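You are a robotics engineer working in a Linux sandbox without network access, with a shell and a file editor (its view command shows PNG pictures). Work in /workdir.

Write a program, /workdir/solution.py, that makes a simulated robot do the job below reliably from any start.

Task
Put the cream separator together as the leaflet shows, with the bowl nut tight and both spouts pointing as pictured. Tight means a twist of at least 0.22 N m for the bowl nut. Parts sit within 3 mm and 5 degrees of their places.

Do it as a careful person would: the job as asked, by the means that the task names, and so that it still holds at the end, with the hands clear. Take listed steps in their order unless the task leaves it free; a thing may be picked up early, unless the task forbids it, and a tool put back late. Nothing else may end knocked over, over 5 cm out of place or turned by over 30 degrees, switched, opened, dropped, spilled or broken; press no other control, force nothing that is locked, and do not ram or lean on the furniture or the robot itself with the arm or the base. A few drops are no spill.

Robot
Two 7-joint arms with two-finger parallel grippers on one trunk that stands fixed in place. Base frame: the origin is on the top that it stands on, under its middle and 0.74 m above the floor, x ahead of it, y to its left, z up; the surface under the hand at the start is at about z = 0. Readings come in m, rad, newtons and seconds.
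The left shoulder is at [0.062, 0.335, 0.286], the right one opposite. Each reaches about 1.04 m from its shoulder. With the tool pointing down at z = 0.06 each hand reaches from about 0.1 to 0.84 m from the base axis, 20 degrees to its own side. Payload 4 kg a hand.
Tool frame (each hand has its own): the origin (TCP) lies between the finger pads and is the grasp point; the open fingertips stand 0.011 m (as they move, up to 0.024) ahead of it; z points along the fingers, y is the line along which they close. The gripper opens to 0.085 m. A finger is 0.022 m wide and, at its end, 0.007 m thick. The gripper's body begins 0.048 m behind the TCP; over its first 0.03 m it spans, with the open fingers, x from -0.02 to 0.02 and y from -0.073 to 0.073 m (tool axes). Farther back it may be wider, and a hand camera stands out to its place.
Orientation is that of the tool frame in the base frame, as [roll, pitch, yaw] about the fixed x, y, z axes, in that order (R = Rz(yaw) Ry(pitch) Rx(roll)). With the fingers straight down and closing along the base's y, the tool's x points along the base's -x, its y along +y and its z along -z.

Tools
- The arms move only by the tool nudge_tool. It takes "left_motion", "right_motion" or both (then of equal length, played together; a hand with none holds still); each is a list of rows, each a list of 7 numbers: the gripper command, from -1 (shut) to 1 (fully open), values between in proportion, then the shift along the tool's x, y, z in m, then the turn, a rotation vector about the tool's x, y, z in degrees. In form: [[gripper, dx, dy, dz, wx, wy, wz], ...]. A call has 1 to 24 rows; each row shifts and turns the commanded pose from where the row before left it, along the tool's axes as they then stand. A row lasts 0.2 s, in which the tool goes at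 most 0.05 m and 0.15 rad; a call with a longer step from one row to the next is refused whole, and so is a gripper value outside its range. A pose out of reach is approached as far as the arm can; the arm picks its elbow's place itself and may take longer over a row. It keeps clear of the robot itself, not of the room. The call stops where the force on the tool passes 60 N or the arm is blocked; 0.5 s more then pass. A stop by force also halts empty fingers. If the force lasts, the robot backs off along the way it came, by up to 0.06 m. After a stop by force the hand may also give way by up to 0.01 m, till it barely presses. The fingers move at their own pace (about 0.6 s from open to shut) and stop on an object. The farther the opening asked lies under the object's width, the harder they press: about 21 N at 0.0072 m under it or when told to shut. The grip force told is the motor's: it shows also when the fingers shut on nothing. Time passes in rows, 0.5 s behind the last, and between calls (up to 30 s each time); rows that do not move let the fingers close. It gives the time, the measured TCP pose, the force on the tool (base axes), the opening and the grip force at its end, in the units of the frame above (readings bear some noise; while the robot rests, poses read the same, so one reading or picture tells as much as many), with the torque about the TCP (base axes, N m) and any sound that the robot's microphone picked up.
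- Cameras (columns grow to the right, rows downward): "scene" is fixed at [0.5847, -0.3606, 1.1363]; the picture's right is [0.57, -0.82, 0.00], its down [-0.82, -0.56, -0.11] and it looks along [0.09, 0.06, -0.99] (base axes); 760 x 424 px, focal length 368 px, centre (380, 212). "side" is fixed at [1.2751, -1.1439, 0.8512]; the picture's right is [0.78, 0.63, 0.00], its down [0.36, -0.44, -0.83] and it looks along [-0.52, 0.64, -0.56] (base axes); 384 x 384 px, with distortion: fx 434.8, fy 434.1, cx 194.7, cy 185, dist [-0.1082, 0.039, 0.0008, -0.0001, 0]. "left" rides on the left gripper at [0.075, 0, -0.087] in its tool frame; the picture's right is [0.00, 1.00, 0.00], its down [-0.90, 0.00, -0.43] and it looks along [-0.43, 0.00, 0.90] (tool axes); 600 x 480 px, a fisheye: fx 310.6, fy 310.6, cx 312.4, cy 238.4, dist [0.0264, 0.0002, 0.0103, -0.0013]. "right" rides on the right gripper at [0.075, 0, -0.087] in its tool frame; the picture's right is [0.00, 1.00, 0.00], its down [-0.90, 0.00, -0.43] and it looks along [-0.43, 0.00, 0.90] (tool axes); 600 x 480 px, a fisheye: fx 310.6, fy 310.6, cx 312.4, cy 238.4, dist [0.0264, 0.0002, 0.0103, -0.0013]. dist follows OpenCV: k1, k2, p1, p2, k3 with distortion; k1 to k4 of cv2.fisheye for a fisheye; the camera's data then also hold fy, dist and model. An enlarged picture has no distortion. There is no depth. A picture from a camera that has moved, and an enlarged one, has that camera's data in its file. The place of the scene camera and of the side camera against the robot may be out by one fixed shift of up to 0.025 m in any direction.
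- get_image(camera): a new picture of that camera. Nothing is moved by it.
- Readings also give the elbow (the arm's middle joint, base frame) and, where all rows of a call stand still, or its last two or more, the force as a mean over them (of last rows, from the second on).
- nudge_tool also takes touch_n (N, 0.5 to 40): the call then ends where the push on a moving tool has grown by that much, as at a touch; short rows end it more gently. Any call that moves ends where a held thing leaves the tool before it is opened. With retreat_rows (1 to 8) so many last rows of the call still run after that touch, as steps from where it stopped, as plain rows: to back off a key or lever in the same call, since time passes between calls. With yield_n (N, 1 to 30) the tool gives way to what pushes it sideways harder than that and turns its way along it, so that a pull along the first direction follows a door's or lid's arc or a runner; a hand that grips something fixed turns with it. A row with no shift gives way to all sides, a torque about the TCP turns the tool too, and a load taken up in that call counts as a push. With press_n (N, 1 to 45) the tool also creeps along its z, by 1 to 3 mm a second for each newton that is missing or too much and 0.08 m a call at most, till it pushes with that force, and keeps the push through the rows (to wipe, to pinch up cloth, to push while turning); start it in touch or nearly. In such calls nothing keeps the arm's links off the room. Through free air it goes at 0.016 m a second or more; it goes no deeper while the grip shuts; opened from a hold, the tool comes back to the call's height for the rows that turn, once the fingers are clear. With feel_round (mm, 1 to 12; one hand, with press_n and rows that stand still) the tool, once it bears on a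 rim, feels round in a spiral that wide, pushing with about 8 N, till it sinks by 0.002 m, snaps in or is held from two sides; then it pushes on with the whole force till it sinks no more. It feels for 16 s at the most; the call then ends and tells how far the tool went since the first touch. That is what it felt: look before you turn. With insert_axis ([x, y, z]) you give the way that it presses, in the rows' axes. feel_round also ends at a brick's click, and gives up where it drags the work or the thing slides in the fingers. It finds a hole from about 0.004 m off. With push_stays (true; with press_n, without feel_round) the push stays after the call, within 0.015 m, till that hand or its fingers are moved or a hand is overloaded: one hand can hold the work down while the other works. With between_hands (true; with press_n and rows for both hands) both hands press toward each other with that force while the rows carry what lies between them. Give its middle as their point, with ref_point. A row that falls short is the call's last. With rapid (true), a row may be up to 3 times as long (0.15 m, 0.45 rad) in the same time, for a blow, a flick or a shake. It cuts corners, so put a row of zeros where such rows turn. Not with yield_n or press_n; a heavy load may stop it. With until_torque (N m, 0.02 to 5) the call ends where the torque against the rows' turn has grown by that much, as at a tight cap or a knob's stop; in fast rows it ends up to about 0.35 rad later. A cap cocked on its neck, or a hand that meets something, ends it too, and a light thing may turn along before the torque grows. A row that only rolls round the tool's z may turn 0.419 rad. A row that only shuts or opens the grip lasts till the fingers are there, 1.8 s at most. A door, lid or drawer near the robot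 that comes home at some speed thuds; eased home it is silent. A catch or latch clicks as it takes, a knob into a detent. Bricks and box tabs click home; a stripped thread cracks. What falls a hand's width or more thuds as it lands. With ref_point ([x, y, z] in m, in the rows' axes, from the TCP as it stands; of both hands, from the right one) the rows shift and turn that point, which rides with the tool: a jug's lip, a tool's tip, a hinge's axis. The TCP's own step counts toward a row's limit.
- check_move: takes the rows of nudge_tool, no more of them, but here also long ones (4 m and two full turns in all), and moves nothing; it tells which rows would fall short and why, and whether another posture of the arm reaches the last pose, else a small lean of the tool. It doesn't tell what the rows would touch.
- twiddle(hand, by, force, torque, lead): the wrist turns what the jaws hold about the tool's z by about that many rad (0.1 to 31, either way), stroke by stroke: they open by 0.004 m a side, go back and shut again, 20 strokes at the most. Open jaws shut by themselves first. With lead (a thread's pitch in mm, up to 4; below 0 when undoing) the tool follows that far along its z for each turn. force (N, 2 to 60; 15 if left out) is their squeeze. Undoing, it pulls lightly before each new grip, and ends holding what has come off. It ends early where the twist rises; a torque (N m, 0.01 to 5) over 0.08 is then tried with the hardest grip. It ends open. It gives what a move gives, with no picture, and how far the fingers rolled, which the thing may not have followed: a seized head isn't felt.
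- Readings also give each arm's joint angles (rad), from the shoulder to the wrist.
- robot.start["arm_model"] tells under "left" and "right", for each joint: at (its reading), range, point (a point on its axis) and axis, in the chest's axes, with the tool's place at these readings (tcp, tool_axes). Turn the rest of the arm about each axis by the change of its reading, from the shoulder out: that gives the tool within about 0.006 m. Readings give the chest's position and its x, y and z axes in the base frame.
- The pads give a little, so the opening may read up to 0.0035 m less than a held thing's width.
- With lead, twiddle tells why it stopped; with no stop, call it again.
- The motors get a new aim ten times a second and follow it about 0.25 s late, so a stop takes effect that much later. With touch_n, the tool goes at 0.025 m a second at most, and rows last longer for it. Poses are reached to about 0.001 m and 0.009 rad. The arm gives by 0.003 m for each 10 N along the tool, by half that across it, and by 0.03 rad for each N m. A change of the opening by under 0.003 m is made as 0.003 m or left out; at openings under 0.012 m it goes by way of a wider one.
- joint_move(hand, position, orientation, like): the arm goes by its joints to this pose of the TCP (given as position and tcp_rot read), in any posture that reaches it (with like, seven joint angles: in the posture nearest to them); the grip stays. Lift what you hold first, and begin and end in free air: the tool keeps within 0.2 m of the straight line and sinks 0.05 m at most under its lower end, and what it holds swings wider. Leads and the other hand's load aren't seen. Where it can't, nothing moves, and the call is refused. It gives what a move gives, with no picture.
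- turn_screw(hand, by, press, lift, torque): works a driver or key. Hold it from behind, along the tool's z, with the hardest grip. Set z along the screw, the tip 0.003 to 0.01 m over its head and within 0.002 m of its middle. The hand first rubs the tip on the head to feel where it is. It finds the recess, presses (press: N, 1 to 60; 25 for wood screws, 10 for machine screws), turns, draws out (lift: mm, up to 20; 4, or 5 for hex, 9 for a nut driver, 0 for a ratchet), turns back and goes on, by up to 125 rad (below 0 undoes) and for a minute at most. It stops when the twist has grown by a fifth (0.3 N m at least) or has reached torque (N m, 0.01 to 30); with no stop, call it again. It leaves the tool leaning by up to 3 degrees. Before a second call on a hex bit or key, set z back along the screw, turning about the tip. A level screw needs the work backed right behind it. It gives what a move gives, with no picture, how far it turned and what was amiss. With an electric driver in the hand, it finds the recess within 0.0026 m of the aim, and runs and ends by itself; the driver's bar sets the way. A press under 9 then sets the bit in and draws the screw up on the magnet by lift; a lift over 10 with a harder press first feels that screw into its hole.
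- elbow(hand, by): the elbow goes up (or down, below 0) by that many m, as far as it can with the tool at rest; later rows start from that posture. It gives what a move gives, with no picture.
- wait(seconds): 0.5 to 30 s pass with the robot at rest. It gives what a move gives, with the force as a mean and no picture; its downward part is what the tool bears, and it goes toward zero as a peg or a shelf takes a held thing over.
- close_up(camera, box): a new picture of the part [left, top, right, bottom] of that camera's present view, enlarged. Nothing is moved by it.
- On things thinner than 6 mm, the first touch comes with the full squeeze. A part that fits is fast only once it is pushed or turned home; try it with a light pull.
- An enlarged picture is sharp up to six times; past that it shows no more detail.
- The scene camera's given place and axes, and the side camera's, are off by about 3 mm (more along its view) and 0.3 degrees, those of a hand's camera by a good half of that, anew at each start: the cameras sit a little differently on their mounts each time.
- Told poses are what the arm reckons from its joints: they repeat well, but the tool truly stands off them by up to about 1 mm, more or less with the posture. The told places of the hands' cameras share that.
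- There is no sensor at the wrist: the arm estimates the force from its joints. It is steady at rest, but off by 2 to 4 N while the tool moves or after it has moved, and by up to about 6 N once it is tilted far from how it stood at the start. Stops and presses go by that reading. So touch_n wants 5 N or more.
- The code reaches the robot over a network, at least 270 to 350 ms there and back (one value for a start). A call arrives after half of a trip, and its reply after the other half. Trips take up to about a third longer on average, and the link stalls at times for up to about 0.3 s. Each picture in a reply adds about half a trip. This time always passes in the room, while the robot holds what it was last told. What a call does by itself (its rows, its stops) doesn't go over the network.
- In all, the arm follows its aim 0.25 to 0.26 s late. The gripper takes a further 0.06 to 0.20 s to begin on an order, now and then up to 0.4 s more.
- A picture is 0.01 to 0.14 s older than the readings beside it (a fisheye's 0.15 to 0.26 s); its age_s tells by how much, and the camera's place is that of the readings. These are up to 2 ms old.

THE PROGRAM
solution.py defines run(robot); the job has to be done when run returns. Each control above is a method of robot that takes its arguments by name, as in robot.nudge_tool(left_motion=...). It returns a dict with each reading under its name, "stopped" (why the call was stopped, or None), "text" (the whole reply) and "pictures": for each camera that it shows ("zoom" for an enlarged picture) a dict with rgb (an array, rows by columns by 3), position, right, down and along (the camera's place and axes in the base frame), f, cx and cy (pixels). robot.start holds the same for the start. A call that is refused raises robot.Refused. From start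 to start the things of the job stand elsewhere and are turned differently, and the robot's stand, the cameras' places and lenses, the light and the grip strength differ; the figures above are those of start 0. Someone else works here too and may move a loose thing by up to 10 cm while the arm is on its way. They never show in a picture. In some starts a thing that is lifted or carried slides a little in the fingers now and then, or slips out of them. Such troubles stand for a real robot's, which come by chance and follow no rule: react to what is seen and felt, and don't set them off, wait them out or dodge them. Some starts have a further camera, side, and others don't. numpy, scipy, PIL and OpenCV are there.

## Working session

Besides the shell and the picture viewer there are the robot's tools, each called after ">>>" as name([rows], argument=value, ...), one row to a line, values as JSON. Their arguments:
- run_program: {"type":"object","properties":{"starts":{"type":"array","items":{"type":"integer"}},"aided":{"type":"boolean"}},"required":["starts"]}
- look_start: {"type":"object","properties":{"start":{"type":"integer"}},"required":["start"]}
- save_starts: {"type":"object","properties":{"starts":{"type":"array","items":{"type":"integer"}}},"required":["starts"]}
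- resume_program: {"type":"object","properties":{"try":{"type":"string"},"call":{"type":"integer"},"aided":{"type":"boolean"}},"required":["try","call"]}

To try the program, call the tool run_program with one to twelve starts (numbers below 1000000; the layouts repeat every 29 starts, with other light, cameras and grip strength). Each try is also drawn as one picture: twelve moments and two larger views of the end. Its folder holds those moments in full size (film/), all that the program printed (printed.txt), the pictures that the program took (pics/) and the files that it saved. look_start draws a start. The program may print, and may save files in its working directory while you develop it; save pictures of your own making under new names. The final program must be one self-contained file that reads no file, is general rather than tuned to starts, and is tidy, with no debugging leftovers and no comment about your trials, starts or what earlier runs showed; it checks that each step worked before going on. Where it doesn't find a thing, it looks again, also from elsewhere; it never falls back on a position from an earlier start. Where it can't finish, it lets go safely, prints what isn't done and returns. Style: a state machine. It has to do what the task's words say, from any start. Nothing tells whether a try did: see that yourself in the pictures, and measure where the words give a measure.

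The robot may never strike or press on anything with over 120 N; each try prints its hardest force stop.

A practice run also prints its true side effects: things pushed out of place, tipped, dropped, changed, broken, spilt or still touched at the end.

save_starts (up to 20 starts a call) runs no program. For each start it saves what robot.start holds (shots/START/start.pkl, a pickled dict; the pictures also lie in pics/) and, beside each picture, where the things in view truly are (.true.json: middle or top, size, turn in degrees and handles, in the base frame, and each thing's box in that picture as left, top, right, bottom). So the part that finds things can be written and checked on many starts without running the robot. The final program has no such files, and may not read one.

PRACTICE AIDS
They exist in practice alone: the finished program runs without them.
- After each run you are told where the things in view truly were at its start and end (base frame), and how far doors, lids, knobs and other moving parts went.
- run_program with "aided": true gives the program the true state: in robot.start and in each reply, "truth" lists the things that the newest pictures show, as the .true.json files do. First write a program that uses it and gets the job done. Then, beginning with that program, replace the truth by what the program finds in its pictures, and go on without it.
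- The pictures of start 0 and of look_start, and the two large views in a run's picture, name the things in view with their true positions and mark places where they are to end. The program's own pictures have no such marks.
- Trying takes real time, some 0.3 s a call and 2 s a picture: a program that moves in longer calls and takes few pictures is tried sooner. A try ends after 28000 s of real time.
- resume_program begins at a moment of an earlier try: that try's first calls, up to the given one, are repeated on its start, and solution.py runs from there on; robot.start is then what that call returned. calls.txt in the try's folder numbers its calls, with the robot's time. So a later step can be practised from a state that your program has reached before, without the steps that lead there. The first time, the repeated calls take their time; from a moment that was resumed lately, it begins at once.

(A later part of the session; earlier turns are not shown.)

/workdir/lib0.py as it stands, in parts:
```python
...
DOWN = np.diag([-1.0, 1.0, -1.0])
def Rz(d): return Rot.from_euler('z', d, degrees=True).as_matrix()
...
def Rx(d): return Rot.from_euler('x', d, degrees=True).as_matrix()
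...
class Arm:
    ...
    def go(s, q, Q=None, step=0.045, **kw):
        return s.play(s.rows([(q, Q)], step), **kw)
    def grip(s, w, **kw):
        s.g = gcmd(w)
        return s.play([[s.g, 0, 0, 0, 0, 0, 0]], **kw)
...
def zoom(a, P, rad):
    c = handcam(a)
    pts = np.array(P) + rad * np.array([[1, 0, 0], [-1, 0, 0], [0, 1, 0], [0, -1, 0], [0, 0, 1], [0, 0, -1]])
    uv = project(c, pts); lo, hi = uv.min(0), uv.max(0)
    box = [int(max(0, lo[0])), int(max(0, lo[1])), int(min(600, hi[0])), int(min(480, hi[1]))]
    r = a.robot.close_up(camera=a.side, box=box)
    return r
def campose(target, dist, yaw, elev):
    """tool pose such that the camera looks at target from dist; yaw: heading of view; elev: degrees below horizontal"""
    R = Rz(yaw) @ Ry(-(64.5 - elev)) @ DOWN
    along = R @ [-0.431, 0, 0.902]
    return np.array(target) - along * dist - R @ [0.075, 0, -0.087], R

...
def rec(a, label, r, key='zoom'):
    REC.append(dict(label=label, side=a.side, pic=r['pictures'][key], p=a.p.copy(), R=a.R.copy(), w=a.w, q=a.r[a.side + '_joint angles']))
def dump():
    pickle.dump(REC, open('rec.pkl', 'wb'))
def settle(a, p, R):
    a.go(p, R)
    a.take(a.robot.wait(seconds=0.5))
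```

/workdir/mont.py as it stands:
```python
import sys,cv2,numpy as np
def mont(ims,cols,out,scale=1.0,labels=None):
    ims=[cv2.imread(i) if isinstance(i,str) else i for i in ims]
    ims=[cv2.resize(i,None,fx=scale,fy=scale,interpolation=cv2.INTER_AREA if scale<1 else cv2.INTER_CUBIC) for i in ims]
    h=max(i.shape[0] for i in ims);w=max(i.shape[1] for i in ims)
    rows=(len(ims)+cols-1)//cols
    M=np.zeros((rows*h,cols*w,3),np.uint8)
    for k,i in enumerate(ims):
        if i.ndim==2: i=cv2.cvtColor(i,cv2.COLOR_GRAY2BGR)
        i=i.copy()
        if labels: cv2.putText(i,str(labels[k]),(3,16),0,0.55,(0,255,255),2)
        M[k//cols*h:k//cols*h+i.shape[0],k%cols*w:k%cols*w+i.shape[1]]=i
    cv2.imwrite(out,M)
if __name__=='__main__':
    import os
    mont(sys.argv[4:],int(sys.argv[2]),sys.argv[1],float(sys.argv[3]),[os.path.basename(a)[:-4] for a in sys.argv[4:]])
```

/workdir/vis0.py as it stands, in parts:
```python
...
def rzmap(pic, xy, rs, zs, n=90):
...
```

View /workdir/v/a.png

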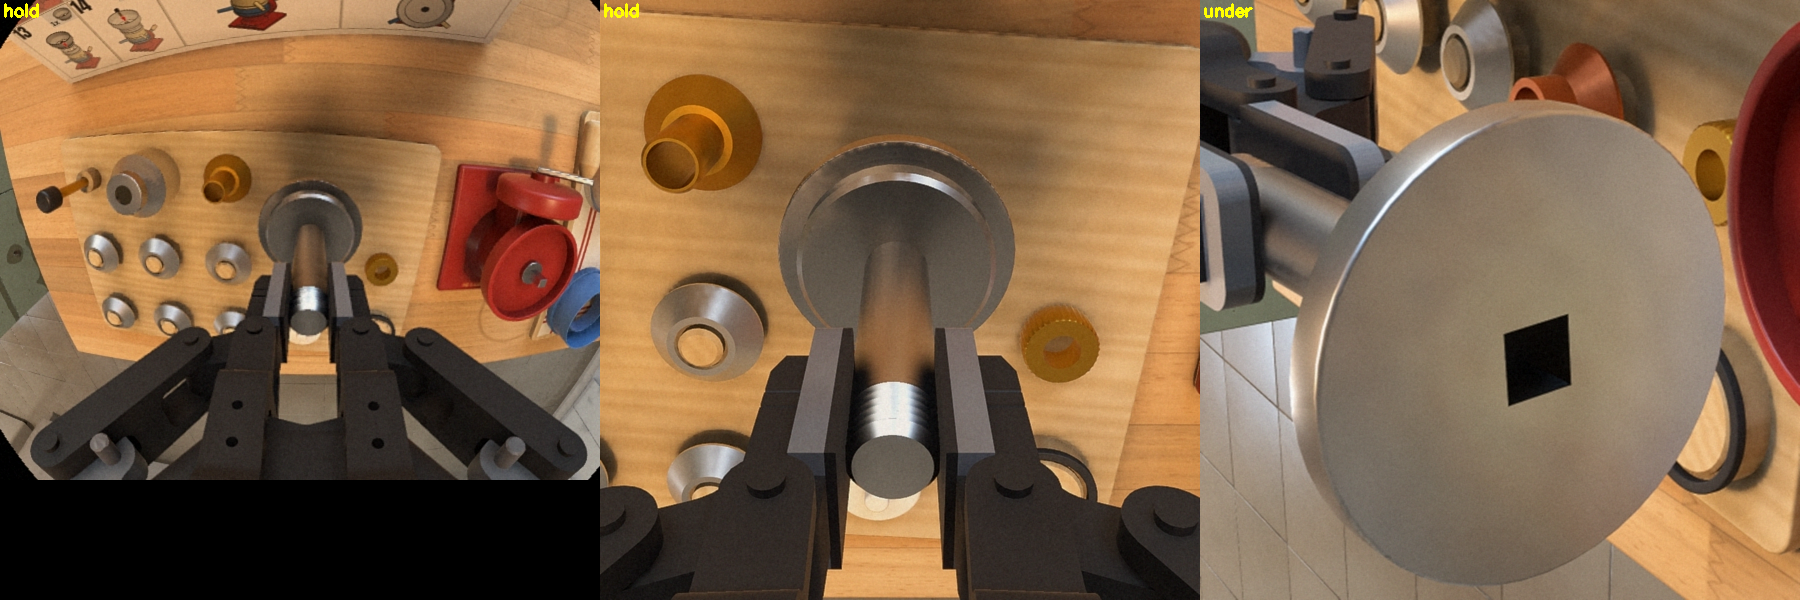

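```bash
cd /workdir; cat > geo4.py <<'E'
from vis0 import *
from scipy.ndimage import maximum_filter
R,xy=pickle.load(open('geo3.pkl','rb'))
V=[r for r in R if r['label']=='tank']
print([(r['pic']['f'],r['pic']['along'].round(2)) for r in V])
c=np.array([.445,.165]); rs=np.arange(.006,.085,.0005); zs=np.arange(.02,.09,.001)
for st,k in ((.002,3),(.0007,2),(.0003,1)):
    sc={(i,j):np.sort(sum(rzmap(r['adj'],c+st*np.array([i,j]),rs,zs,30) for r in V[:2]).ravel())[-6:].sum() for i in range(-k,k+1) for j in range(-k,k+1)}
    c=c+st*np.array(max(sc,key=sc.get))
print(c)
rs=np.arange(.002,.085,.0002); zs=np.arange(.005,.09,.0002)
for VV in (V[:2],V):
    m=np.mean([rzmap(r['adj'],c,rs,zs,60) for r in VV],0)
    mx=maximum_filter(m,size=(9,5)); ii=np.argwhere((m==mx)&(m>.17)); ii=sorted(ii,key=lambda a:-m[tuple(a)])[:16]
    print(' '.join(f'({rs[j]*1e3:.1f},{zs[i]*1e3:.1f}):{m[i,j]:.2f}' for i,j in ii),flush=True)
E
python3 geo4.py
cat lib0.py > solution.py; cat >> solution.py <<'E'
def run(robot):
    a = Arm(robot, 'right', robot.start)
    l = Arm(robot, 'left', robot.start)
    a.go([0.56, -0.45, 0.3], Rz(90) @ DOWN)
    p, R = campose([0.35, -0.33, 0.05], 0.27, 180, 35)
    a.go(a.p, Rz(180) @ DOWN)
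    settle(a, p, R)
    rec(a, 'leaf', robot.get_image(camera='right'), 'right')
    rec(a, 'leaf', zoom(a, [0.35, -0.33, 0.05], 0.1))
    a.go([0.55, -0.25, 0.2], Rz(180) @ DOWN)
    Q = Rx(-75) @ DOWN
    l.go([0.5, 0.05, 0.3], Q)
    rec(l, 'grip', zoom(l, a.p + [0, 0, 0.06], 0.13))
    a.grip(0.049)
    a.go([0.55, -0.25, 0.2], Rz(90) @ DOWN)
    rec(l, 'grip', zoom(l, a.p + [0, 0, 0.06], 0.13))
    dump()
E
```

```text
[(720.1, array([ 0.34, -0.  , -0.94])), (837.2, array([ 0.86, -0.  , -0.5 ])), (436.6, array([ 0.  , -0.71, -0.71])), (562.9, array([ 0.01, -0.27, -0.96])), (557.7, array([ 0.01, -0.28, -0.96]))]
[0.4467 0.1573]
(9.0,39.2):0.76 (9.6,38.0):0.75 (74.6,78.2):0.74 (76.6,76.8):0.60 (54.8,16.2):0.57 (55.0,15.2):0.56 (8.0,33.6):0.51 (78.0,75.8):0.49 (9.8,32.6):0.45 (10.4,34.4):0.43 (57.8,8.2):0.41 (9.4,30.4):0.40 (5.2,31.6):0.37 (53.4,19.2):0.37 (7.4,31.6):0.37 (5.0,35.6):0.37
(75.2,78.2):0.63 (75.8,76.6):0.61 (8.8,39.0):0.58 (9.0,33.0):0.47 (8.2,34.0):0.47 (54.8,16.2):0.46 (77.6,72.0):0.44 (55.8,17.4):0.44 (8.8,30.8):0.41 (53.2,19.2):0.40 (10.4,35.2):0.40 (58.0,8.2):0.39 (72.2,78.4):0.38 (6.4,32.0):0.37 (6.0,35.2):0.37 (5.8,41.2):0.35
```

>>> run_program(starts=[2,5,13,22])

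```text
start 2: the program ran to its end; ended at 21 s after 12 calls; force stops 0; side effects: none; picture: runs/010_start2/film.png
truly, at the start (base frame, m): separator stand middle [0.5, -0.19, 0.048], turned 90.0 degrees; bowl bottom middle [0.502, -0.408, 0.054], turned 92.0 degrees; bowl gasket middle [0.669, -0.324, 0.024], turned 92.0 degrees; milk distributor middle [0.505, -0.486, 0.032], turned 92.0 degrees; cone disc middle [0.592, -0.56, 0.029], turned 92.0 degrees; cone disc middle [0.595, -0.638, 0.029], turned 92.0 degrees; cone disc middle [0.589, -0.483, 0.029], turned 92.0 degrees; cone disc middle [0.68, -0.635, 0.029], turned 92.0 degrees; cone disc middle [0.677, -0.557, 0.029], turned 92.0 degrees; cone disc middle [0.674, -0.479, 0.029], turned 92.0 degrees; copper top disc middle [0.587, -0.405, 0.035], turned 92.0 degrees; bowl hood middle [0.507, -0.564, 0.039], turned 92.0 degrees; skim milk spout middle [0.623, -0.004, 0.033], turned 141.0 degrees; cream spout middle [0.633, 0.162, 0.04], turned -92.0 degrees; float chamber middle [0.447, -0.03, 0.028], turned 93.0 degrees; milk float middle [0.672, -0.402, 0.022], turned 92.0 degrees
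truly, at the end (base frame, m): separator stand middle [0.5, -0.19, 0.048], turned 90.0 degrees; bowl bottom middle [0.502, -0.408, 0.054], turned 92.0 degrees; bowl gasket middle [0.669, -0.324, 0.024], turned 92.0 degrees; milk distributor middle [0.505, -0.486, 0.032], turned 92.0 degrees; cone disc middle [0.592, -0.56, 0.029], turned 92.0 degrees; cone disc middle [0.595, -0.638, 0.029], turned 92.0 degrees; cone disc middle [0.589, -0.483, 0.029], turned 92.0 degrees; cone disc middle [0.68, -0.635, 0.029], turned 92.0 degrees; cone disc middle [0.677, -0.557, 0.029], turned 92.0 degrees; cone disc middle [0.674, -0.479, 0.029], turned 92.0 degrees; copper top disc middle [0.587, -0.405, 0.035], turned 92.0 degrees; bowl hood middle [0.507, -0.564, 0.039], turned 92.0 degrees; skim milk spout middle [0.623, -0.004, 0.033], turned 141.0 degrees; cream spout middle [0.633, 0.162, 0.04], turned -92.0 degrees; float chamber middle [0.447, -0.03, 0.028], turned 93.0 degrees; milk float middle [0.672, -0.402, 0.022], turned 92.0 degrees

start 5: the program ran to its end; ended at 23 s after 12 calls; force stops 0; side effects: none; picture: runs/010_start5/film.png
truly, at the start (base frame, m): separator stand middle [0.492, -0.189, 0.048], turned 88.0 degrees; bowl bottom middle [0.495, -0.412, 0.054], turned 90.0 degrees; bowl gasket middle [0.665, -0.334, 0.024], turned 90.0 degrees; milk distributor middle [0.495, -0.49, 0.032], turned 90.0 degrees; cone disc middle [0.58, -0.568, 0.029], turned 90.0 degrees; cone disc middle [0.58, -0.646, 0.029], turned 90.0 degrees; cone disc middle [0.58, -0.49, 0.029], turned 90.0 degrees; cone disc middle [0.665, -0.646, 0.029], turned 90.0 degrees; cone disc middle [0.665, -0.568, 0.029], turned 90.0 degrees; cone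 disc middle [0.665, -0.49, 0.029], turned 90.0 degrees; copper top disc middle [0.58, -0.412, 0.035], turned 90.0 degrees; bowl hood middle [0.495, -0.568, 0.039], turned 90.0 degrees; skim milk spout middle [0.625, -0.001, 0.033], turned 138.0 degrees; cream spout middle [0.643, 0.163, 0.04], turned -95.0 degrees; float chamber middle [0.447, -0.018, 0.028], turned 90.0 degrees; milk float middle [0.665, -0.412, 0.022], turned 90.0 degrees
truly, at the end (base frame, m): separator stand middle [0.492, -0.189, 0.048], turned 88.0 degrees; bowl bottom middle [0.495, -0.412, 0.054], turned 90.0 degrees; bowl gasket middle [0.665, -0.334, 0.024], turned 90.0 degrees; milk distributor middle [0.495, -0.49, 0.032], turned 90.0 degrees; cone disc middle [0.58, -0.568, 0.029], turned 90.0 degrees; cone disc middle [0.58, -0.646, 0.029], turned 90.0 degrees; cone disc middle [0.58, -0.49, 0.029], turned 90.0 degrees; cone disc middle [0.665, -0.646, 0.029], turned 90.0 degrees; cone disc middle [0.665, -0.568, 0.029], turned 90.0 degrees; cone disc middle [0.665, -0.49, 0.029], turned 90.0 degrees; copper top disc middle [0.58, -0.412, 0.035], turned 90.0 degrees; bowl hood middle [0.495, -0.568, 0.039], turned 90.0 degrees; skim milk spout middle [0.625, -0.001, 0.033], turned 138.0 degrees; cream spout middle [0.643, 0.163, 0.04], turned -95.0 degrees; float chamber middle [0.447, -0.018, 0.028], turned 90.0 degrees; milk float middle [0.665, -0.412, 0.022], turned 90.0 degrees

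start 13: the program ran to its end; ended at 14 s after 12 calls; force stops 0; side effects: none; picture: runs/010_start13/film.png
truly, at the start (base frame, m): separator stand middle [0.5, -0.19, 0.048], turned 90.0 degrees; bowl bottom middle [0.502, -0.409, 0.054], turned 89.0 degrees; bowl gasket middle [0.673, -0.333, 0.024], turned 89.0 degrees; milk distributor middle [0.501, -0.487, 0.032], turned 89.0 degrees; cone disc middle [0.585, -0.566, 0.029], turned 89.0 degrees; cone disc middle [0.584, -0.644, 0.029], turned 89.0 degrees; cone disc middle [0.586, -0.488, 0.029], turned 89.0 degrees; cone disc middle [0.669, -0.645, 0.029], turned 89.0 degrees; cone disc middle [0.67, -0.567, 0.029], turned 89.0 degrees; cone disc middle [0.671, -0.489, 0.029], turned 89.0 degrees; copper top disc middle [0.587, -0.41, 0.035], turned 89.0 degrees; bowl hood middle [0.5, -0.565, 0.039], turned 89.0 degrees; skim milk spout middle [0.618, 0.007, 0.033], turned 137.0 degrees; cream spout middle [0.639, 0.171, 0.04], turned -96.0 degrees; float chamber middle [0.44, -0.006, 0.028], turned 89.0 degrees; milk float middle [0.672, -0.411, 0.022], turned 89.0 degrees
truly, at the end (base frame, m): separator stand middle [0.5, -0.19, 0.048], turned 90.0 degrees; bowl bottom middle [0.502, -0.409, 0.054], turned 89.0 degrees; bowl gasket middle [0.673, -0.333, 0.024], turned 89.0 degrees; milk distributor middle [0.501, -0.487, 0.032], turned 89.0 degrees; cone disc middle [0.585, -0.566, 0.029], turned 89.0 degrees; cone disc middle [0.584, -0.644, 0.029], turned 89.0 degrees; cone disc middle [0.586, -0.488, 0.029], turned 89.0 degrees; cone disc middle [0.669, -0.645, 0.029], turned 89.0 degrees; cone disc middle [0.67, -0.567, 0.029], turned 89.0 degrees; cone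 disc middle [0.671, -0.489, 0.029], turned 89.0 degrees; copper top disc middle [0.587, -0.41, 0.035], turned 89.0 degrees; bowl hood middle [0.5, -0.565, 0.039], turned 89.0 degrees; skim milk spout middle [0.618, 0.007, 0.033], turned 137.0 degrees; cream spout middle [0.639, 0.171, 0.04], turned -96.0 degrees; float chamber middle [0.44, -0.006, 0.028], turned 89.0 degrees; milk float middle [0.672, -0.411, 0.022], turned 89.0 degrees

start 22: the program ran to its end; ended at 24 s after 12 calls; force stops 0; side effects: none; picture: runs/010_start22/film.png
truly, at the start (base frame, m): separator stand middle [0.505, -0.19, 0.048], turned 88.0 degrees; bowl bottom middle [0.485, -0.408, 0.054], turned 92.0 degrees; bowl gasket middle [0.651, -0.323, 0.024], turned 92.0 degrees; milk distributor middle [0.488, -0.486, 0.032], turned 92.0 degrees; cone disc middle [0.576, -0.561, 0.029], turned 92.0 degrees; cone disc middle [0.579, -0.639, 0.029], turned 92.0 degrees; cone disc middle [0.573, -0.483, 0.029], turned 92.0 degrees; cone disc middle [0.664, -0.635, 0.029], turned 92.0 degrees; cone disc middle [0.661, -0.557, 0.029], turned 92.0 degrees; cone disc middle [0.658, -0.479, 0.029], turned 92.0 degrees; copper top disc middle [0.57, -0.405, 0.035], turned 92.0 degrees; bowl hood middle [0.491, -0.564, 0.039], turned 92.0 degrees; skim milk spout middle [0.62, 0.003, 0.033], turned 141.0 degrees; cream spout middle [0.63, 0.169, 0.04], turned -92.0 degrees; float chamber middle [0.443, -0.023, 0.028], turned 93.0 degrees; milk float middle [0.655, -0.401, 0.022], turned 92.0 degrees
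truly, at the end (base frame, m): separator stand middle [0.505, -0.19, 0.048], turned 88.0 degrees; bowl bottom middle [0.485, -0.408, 0.054], turned 92.0 degrees; bowl gasket middle [0.651, -0.323, 0.024], turned 92.0 degrees; milk distributor middle [0.488, -0.486, 0.032], turned 92.0 degrees; cone disc middle [0.576, -0.561, 0.029], turned 92.0 degrees; cone disc middle [0.579, -0.639, 0.029], turned 92.0 degrees; cone disc middle [0.573, -0.483, 0.029], turned 92.0 degrees; cone disc middle [0.664, -0.635, 0.029], turned 92.0 degrees; cone disc middle [0.661, -0.557, 0.029], turned 92.0 degrees; cone disc middle [0.658, -0.479, 0.029], turned 92.0 degrees; copper top disc middle [0.57, -0.405, 0.035], turned 92.0 degrees; bowl hood middle [0.491, -0.564, 0.039], turned 92.0 degrees; skim milk spout middle [0.62, 0.003, 0.033], turned 141.0 degrees; cream spout middle [0.63, 0.169, 0.04], turned -92.0 degrees; float chamber middle [0.443, -0.023, 0.028], turned 93.0 degrees; milk float middle [0.655, -0.401, 0.022], turned 92.0 degrees
```

```bash
cd /workdir; python3 - <<'E'
import pickle,cv2
from mont import mont
Rs=[pickle.load(open(f'runs/010_start{s}/rec.pkl','rb')) for s in (2,5,13,22)]
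mont([R[1]['pic']['rgb'][...,::-1] for R in Rs]+[Rs[0][2]['pic']['rgb'][...,::-1],Rs[0][3]['pic']['rgb'][...,::-1]],3,'v/a.png',1)
E
```

```text
(no output)
```

View /workdir/v/a.png

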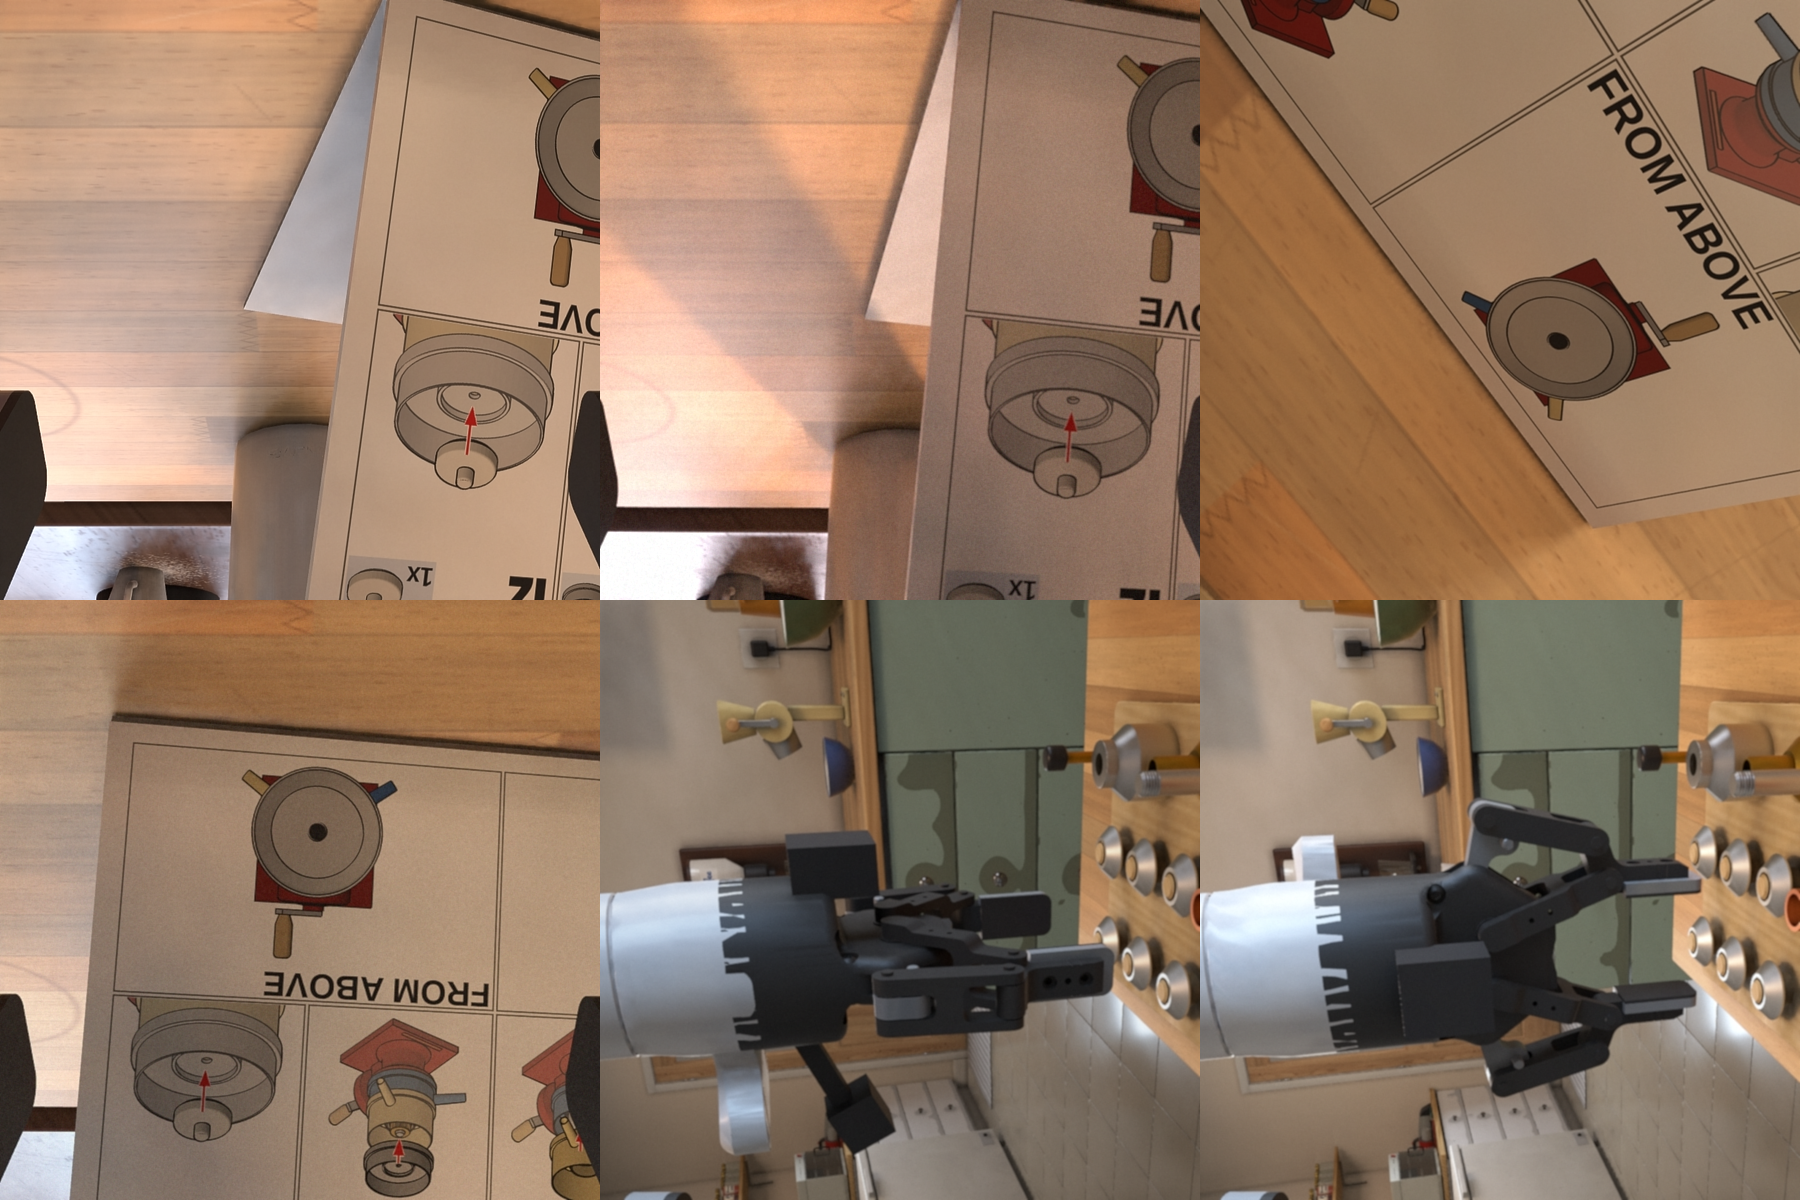

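```bash
cd /workdir; cat runs/010_start13/printed.txt; python3 - <<'E'
import pickle,cv2,numpy as np
for s in range(29):
    d=pickle.load(open(f'shots/{s}/start.pkl','rb'))
    print(s,d['right_joint angles'],d['left_joint angles'],d['right_tcp_rot'][2])
print([ (r['q'],r['p']) for r in pickle.load(open('runs/010_start13/rec.pkl','rb'))][0])
r=pickle.load(open('runs/010_start22/rec.pkl','rb'))[1]; im=r['pic']['rgb']; pic=r['pic']
g=cv2.cvtColor(im,cv2.COLOR_RGB2GRAY).astype(np.float32)
def line(a,b):
    a,b=np.array(a,float),np.array(b,float); t=(b-a)/np.linalg.norm(b-a); n=np.array([-t[1],t[0]]); P=[]
    for u in np.linspace(.05,.95,60):
        s=np.arange(-2.5,2.51,.1); q=a+(b-a)*u+s[:,None]*n
        v=cv2.remap(cv2.GaussianBlur(g,(0,0),.7),q[None].astype(np.float32),None,cv2.INTER_CUBIC)[0]; P.append(q[v.argmin()])
    vx,vy,x,y=cv2.fitLine(np.float32(P),cv2.DIST_HUBER,0,.01,.01).ravel(); return np.cross([x,y,1],[x+vx,y+vy,1])
c=[(132,143),(502,171),(494,412),(114,392)]
L=[line(c[i],c[(i+1)%4]) for i in range(4)]
C=[np.cross(L[i-1],L[i]) for i in range(4)]; C=np.float32([p[:2]/p[2] for p in C]); print(C)
K=np.array([[pic['f'],0,pic['cx']],[0,pic['f'],pic['cy']],[0,0,1]])
H=cv2.getPerspectiveTransform(np.float32([[1,1],[0,1],[0,0],[1,0]]),C); M=np.linalg.inv(K)@H
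asp=np.linalg.norm(M[:,1])/np.linalg.norm(M[:,0]); print(asp, M[:,0]@M[:,1]/np.linalg.norm(M[:,0])/np.linalg.norm(M[:,1]))
W=1400;Hh=W*asp
o=cv2.warpPerspective(im,cv2.getPerspectiveTransform(C,np.float32([[W,Hh],[0,Hh],[0,0],[W,0]])),(W,int(Hh)),flags=cv2.INTER_CUBIC)
cv2.imwrite('v/a.png',o[...,::-1])
o=o.astype(float); r_,g_,b_=o[...,0],o[...,1],o[...,2]
dark=(o.sum(-1)<170).astype(np.uint8); n,lab,st,cen=cv2.connectedComponentsWithStats(cv2.erode(dark,np.ones((21,21),np.uint8)))
print(st,cen)
E
```

```text
0 [0.543, 0.483, 1.234, 1.391, -0.454, 1.576, -2.492] [0.361, 0.66, -0.384, 0.986, 0.232, 1.534, 2.463] 3.142
1 [0.531, 0.332, 1.126, 1.445, -0.297, 1.553, -2.56] [0.546, 0.768, -0.25, 0.792, 0.173, 1.597, 2.419] -3.14
2 [0.461, 0.344, 1.052, 1.712, -0.314, 1.267, -2.482] [0.644, 0.48, -0.031, 1.011, 0.014, 1.651, 2.47] 3.14
3 [0.154, 0.372, 0.85, 1.388, -0.278, 1.503, -2.461] [0.576, 0.785, -0.22, 0.728, 0.155, 1.641, 2.419] 3.141
4 [0.461, 0.232, 0.951, 1.639, -0.192, 1.368, -2.625] [0.541, 0.548, -0.332, 0.935, 0.171, 1.682, 2.334] 3.142
5 [0.152, 0.192, 0.632, 1.77, -0.122, 1.218, -2.628] [0.668, 0.501, -0.021, 0.976, 0.01, 1.665, 2.456] -3.14
6 [0.625, 0.435, 1.168, 1.574, -0.405, 1.403, -2.564] [0.45, 0.686, -0.284, 0.913, 0.178, 1.56, 2.468] -3.142
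7 [-0.164, 0.541, 0.599, 1.332, -0.3, 1.358, -2.384] [0.501, 0.525, -0.361, 0.967, 0.18, 1.674, 2.344] 3.14
8 [0.487, 0.469, 1.038, 1.55, -0.41, 1.358, -2.548] [0.403, 0.67, -0.332, 0.96, 0.204, 1.538, 2.468] -3.141
9 [0.449, 0.339, 1.038, 1.719, -0.305, 1.258, -2.482] [0.595, 0.457, -0.08, 1.049, 0.033, 1.637, 2.475] -3.142
10 [-0.949, 0.077, 0.182, 1.623, -0.014, 1.443, -2.007] [0.562, 0.73, -0.136, 0.843, 0.091, 1.574, 2.478] -3.14
11 [0.302, 0.218, 0.852, 1.637, -0.168, 1.363, -2.567] [0.613, 0.766, -0.091, 0.716, 0.065, 1.66, 2.468] 3.141
12 [0.195, 0.164, 0.747, 1.58, -0.113, 1.443, -2.581] [0.365, 0.648, -0.34, 1.044, 0.204, 1.478, 2.482] 3.141
13 [1.977, -0.66, 1.316, 1.688, 0.637, 1.634, 2.463] [0.525, 0.714, -0.187, 0.855, 0.122, 1.581, 2.475] 3.141
14 [0.094, 0.518, 0.798, 1.316, -0.367, 1.454, -2.464] [0.667, 0.503, -0.026, 0.972, 0.012, 1.665, 2.452] -3.141
15 [0.033, 0.318, 0.724, 1.375, -0.209, 1.525, -2.466] [0.456, 0.684, -0.279, 0.876, 0.175, 1.597, 2.473] -3.142
16 [0.469, 0.365, 1.005, 1.66, -0.319, 1.293, -2.543] [0.731, 0.567, 0.0, 0.864, 0.0, 1.71, 2.41] -3.136
17 [0.173, 0.417, 0.817, 1.508, -0.307, 1.349, -2.473] [0.668, 0.583, -0.161, 0.845, 0.089, 1.719, 2.351] 3.141
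18 [1.927, -0.646, 1.314, 1.716, 0.621, 1.607, 2.492] [0.48, 0.435, -0.232, 1.105, 0.096, 1.613, 2.454] 3.14
19 [0.113, 0.473, 0.803, 1.389, -0.337, 1.419, -2.459] [0.358, 0.642, -0.351, 1.021, 0.208, 1.508, 2.485] -3.142
20 [0.476, 0.258, 0.967, 1.639, -0.216, 1.358, -2.621] [0.353, 0.642, -0.368, 0.997, 0.218, 1.538, 2.482] 3.14
21 [1.642, -0.37, 1.133, 1.782, 0.335, 1.525, 2.588] [0.621, 0.541, -0.178, 0.916, 0.093, 1.688, 2.379] -3.14
22 [0.445, 0.506, 1.077, 1.456, -0.445, 1.443, -2.506] [0.571, 0.464, -0.134, 1.04, 0.059, 1.641, 2.454] -3.141
23 [-0.014, 0.375, 0.641, 1.477, -0.225, 1.365, -2.473] [0.435, 0.681, -0.293, 0.956, 0.182, 1.527, 2.47] -3.141
24 [0.208, 0.225, 0.747, 1.728, -0.161, 1.25, -2.566] [0.456, 0.606, -0.101, 1.098, 0.058, 1.44, 2.595] 3.141
25 [0.562, 0.487, 1.211, 1.459, -0.454, 1.503, -2.503] [0.459, 0.436, -0.269, 1.098, 0.112, 1.623, 2.447] 3.141
26 [0.824, 0.339, 1.585, 1.679, -0.335, 1.471, -2.344] [0.394, 0.651, -0.305, 1.007, 0.187, 1.506, 2.489] -3.14
27 [0.581, 0.424, 1.243, 1.499, -0.401, 1.503, -2.482] [0.689, 0.518, -0.01, 0.946, 0.003, 1.679, 2.443] 3.141
28 [0.518, 0.339, 1.054, 1.606, -0.298, 1.37, -2.573] [0.4, 0.667, -0.325, 0.988, 0.197, 1.513, 2.471] 3.14
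([2.26, -1.119, 1.061, 1.513, 1.093, 2.047, 3.065], array([ 0.4826, -0.4012,  0.316 ]))
[[133.21515  142.42183 ]
 [500.80368  171.5557  ]
 [492.39267  414.23788 ]
 [113.085785 393.37042 ]]
0.6601108665235748 0.002635760971852261
[[      0       0    1400     924 1272921]
 [    488     352     418     136   17118]
 [    671     616      46      46    1383]
 [    421     788      99      51    2015]
 [    876     819      28      12     163]] [[699.88421905 461.47934711]
 [696.74634887 403.69067648]
 [694.60375994 639.23861171]
 [468.25111663 814.17766749]
 [888.42331288 825.98773006]]
```

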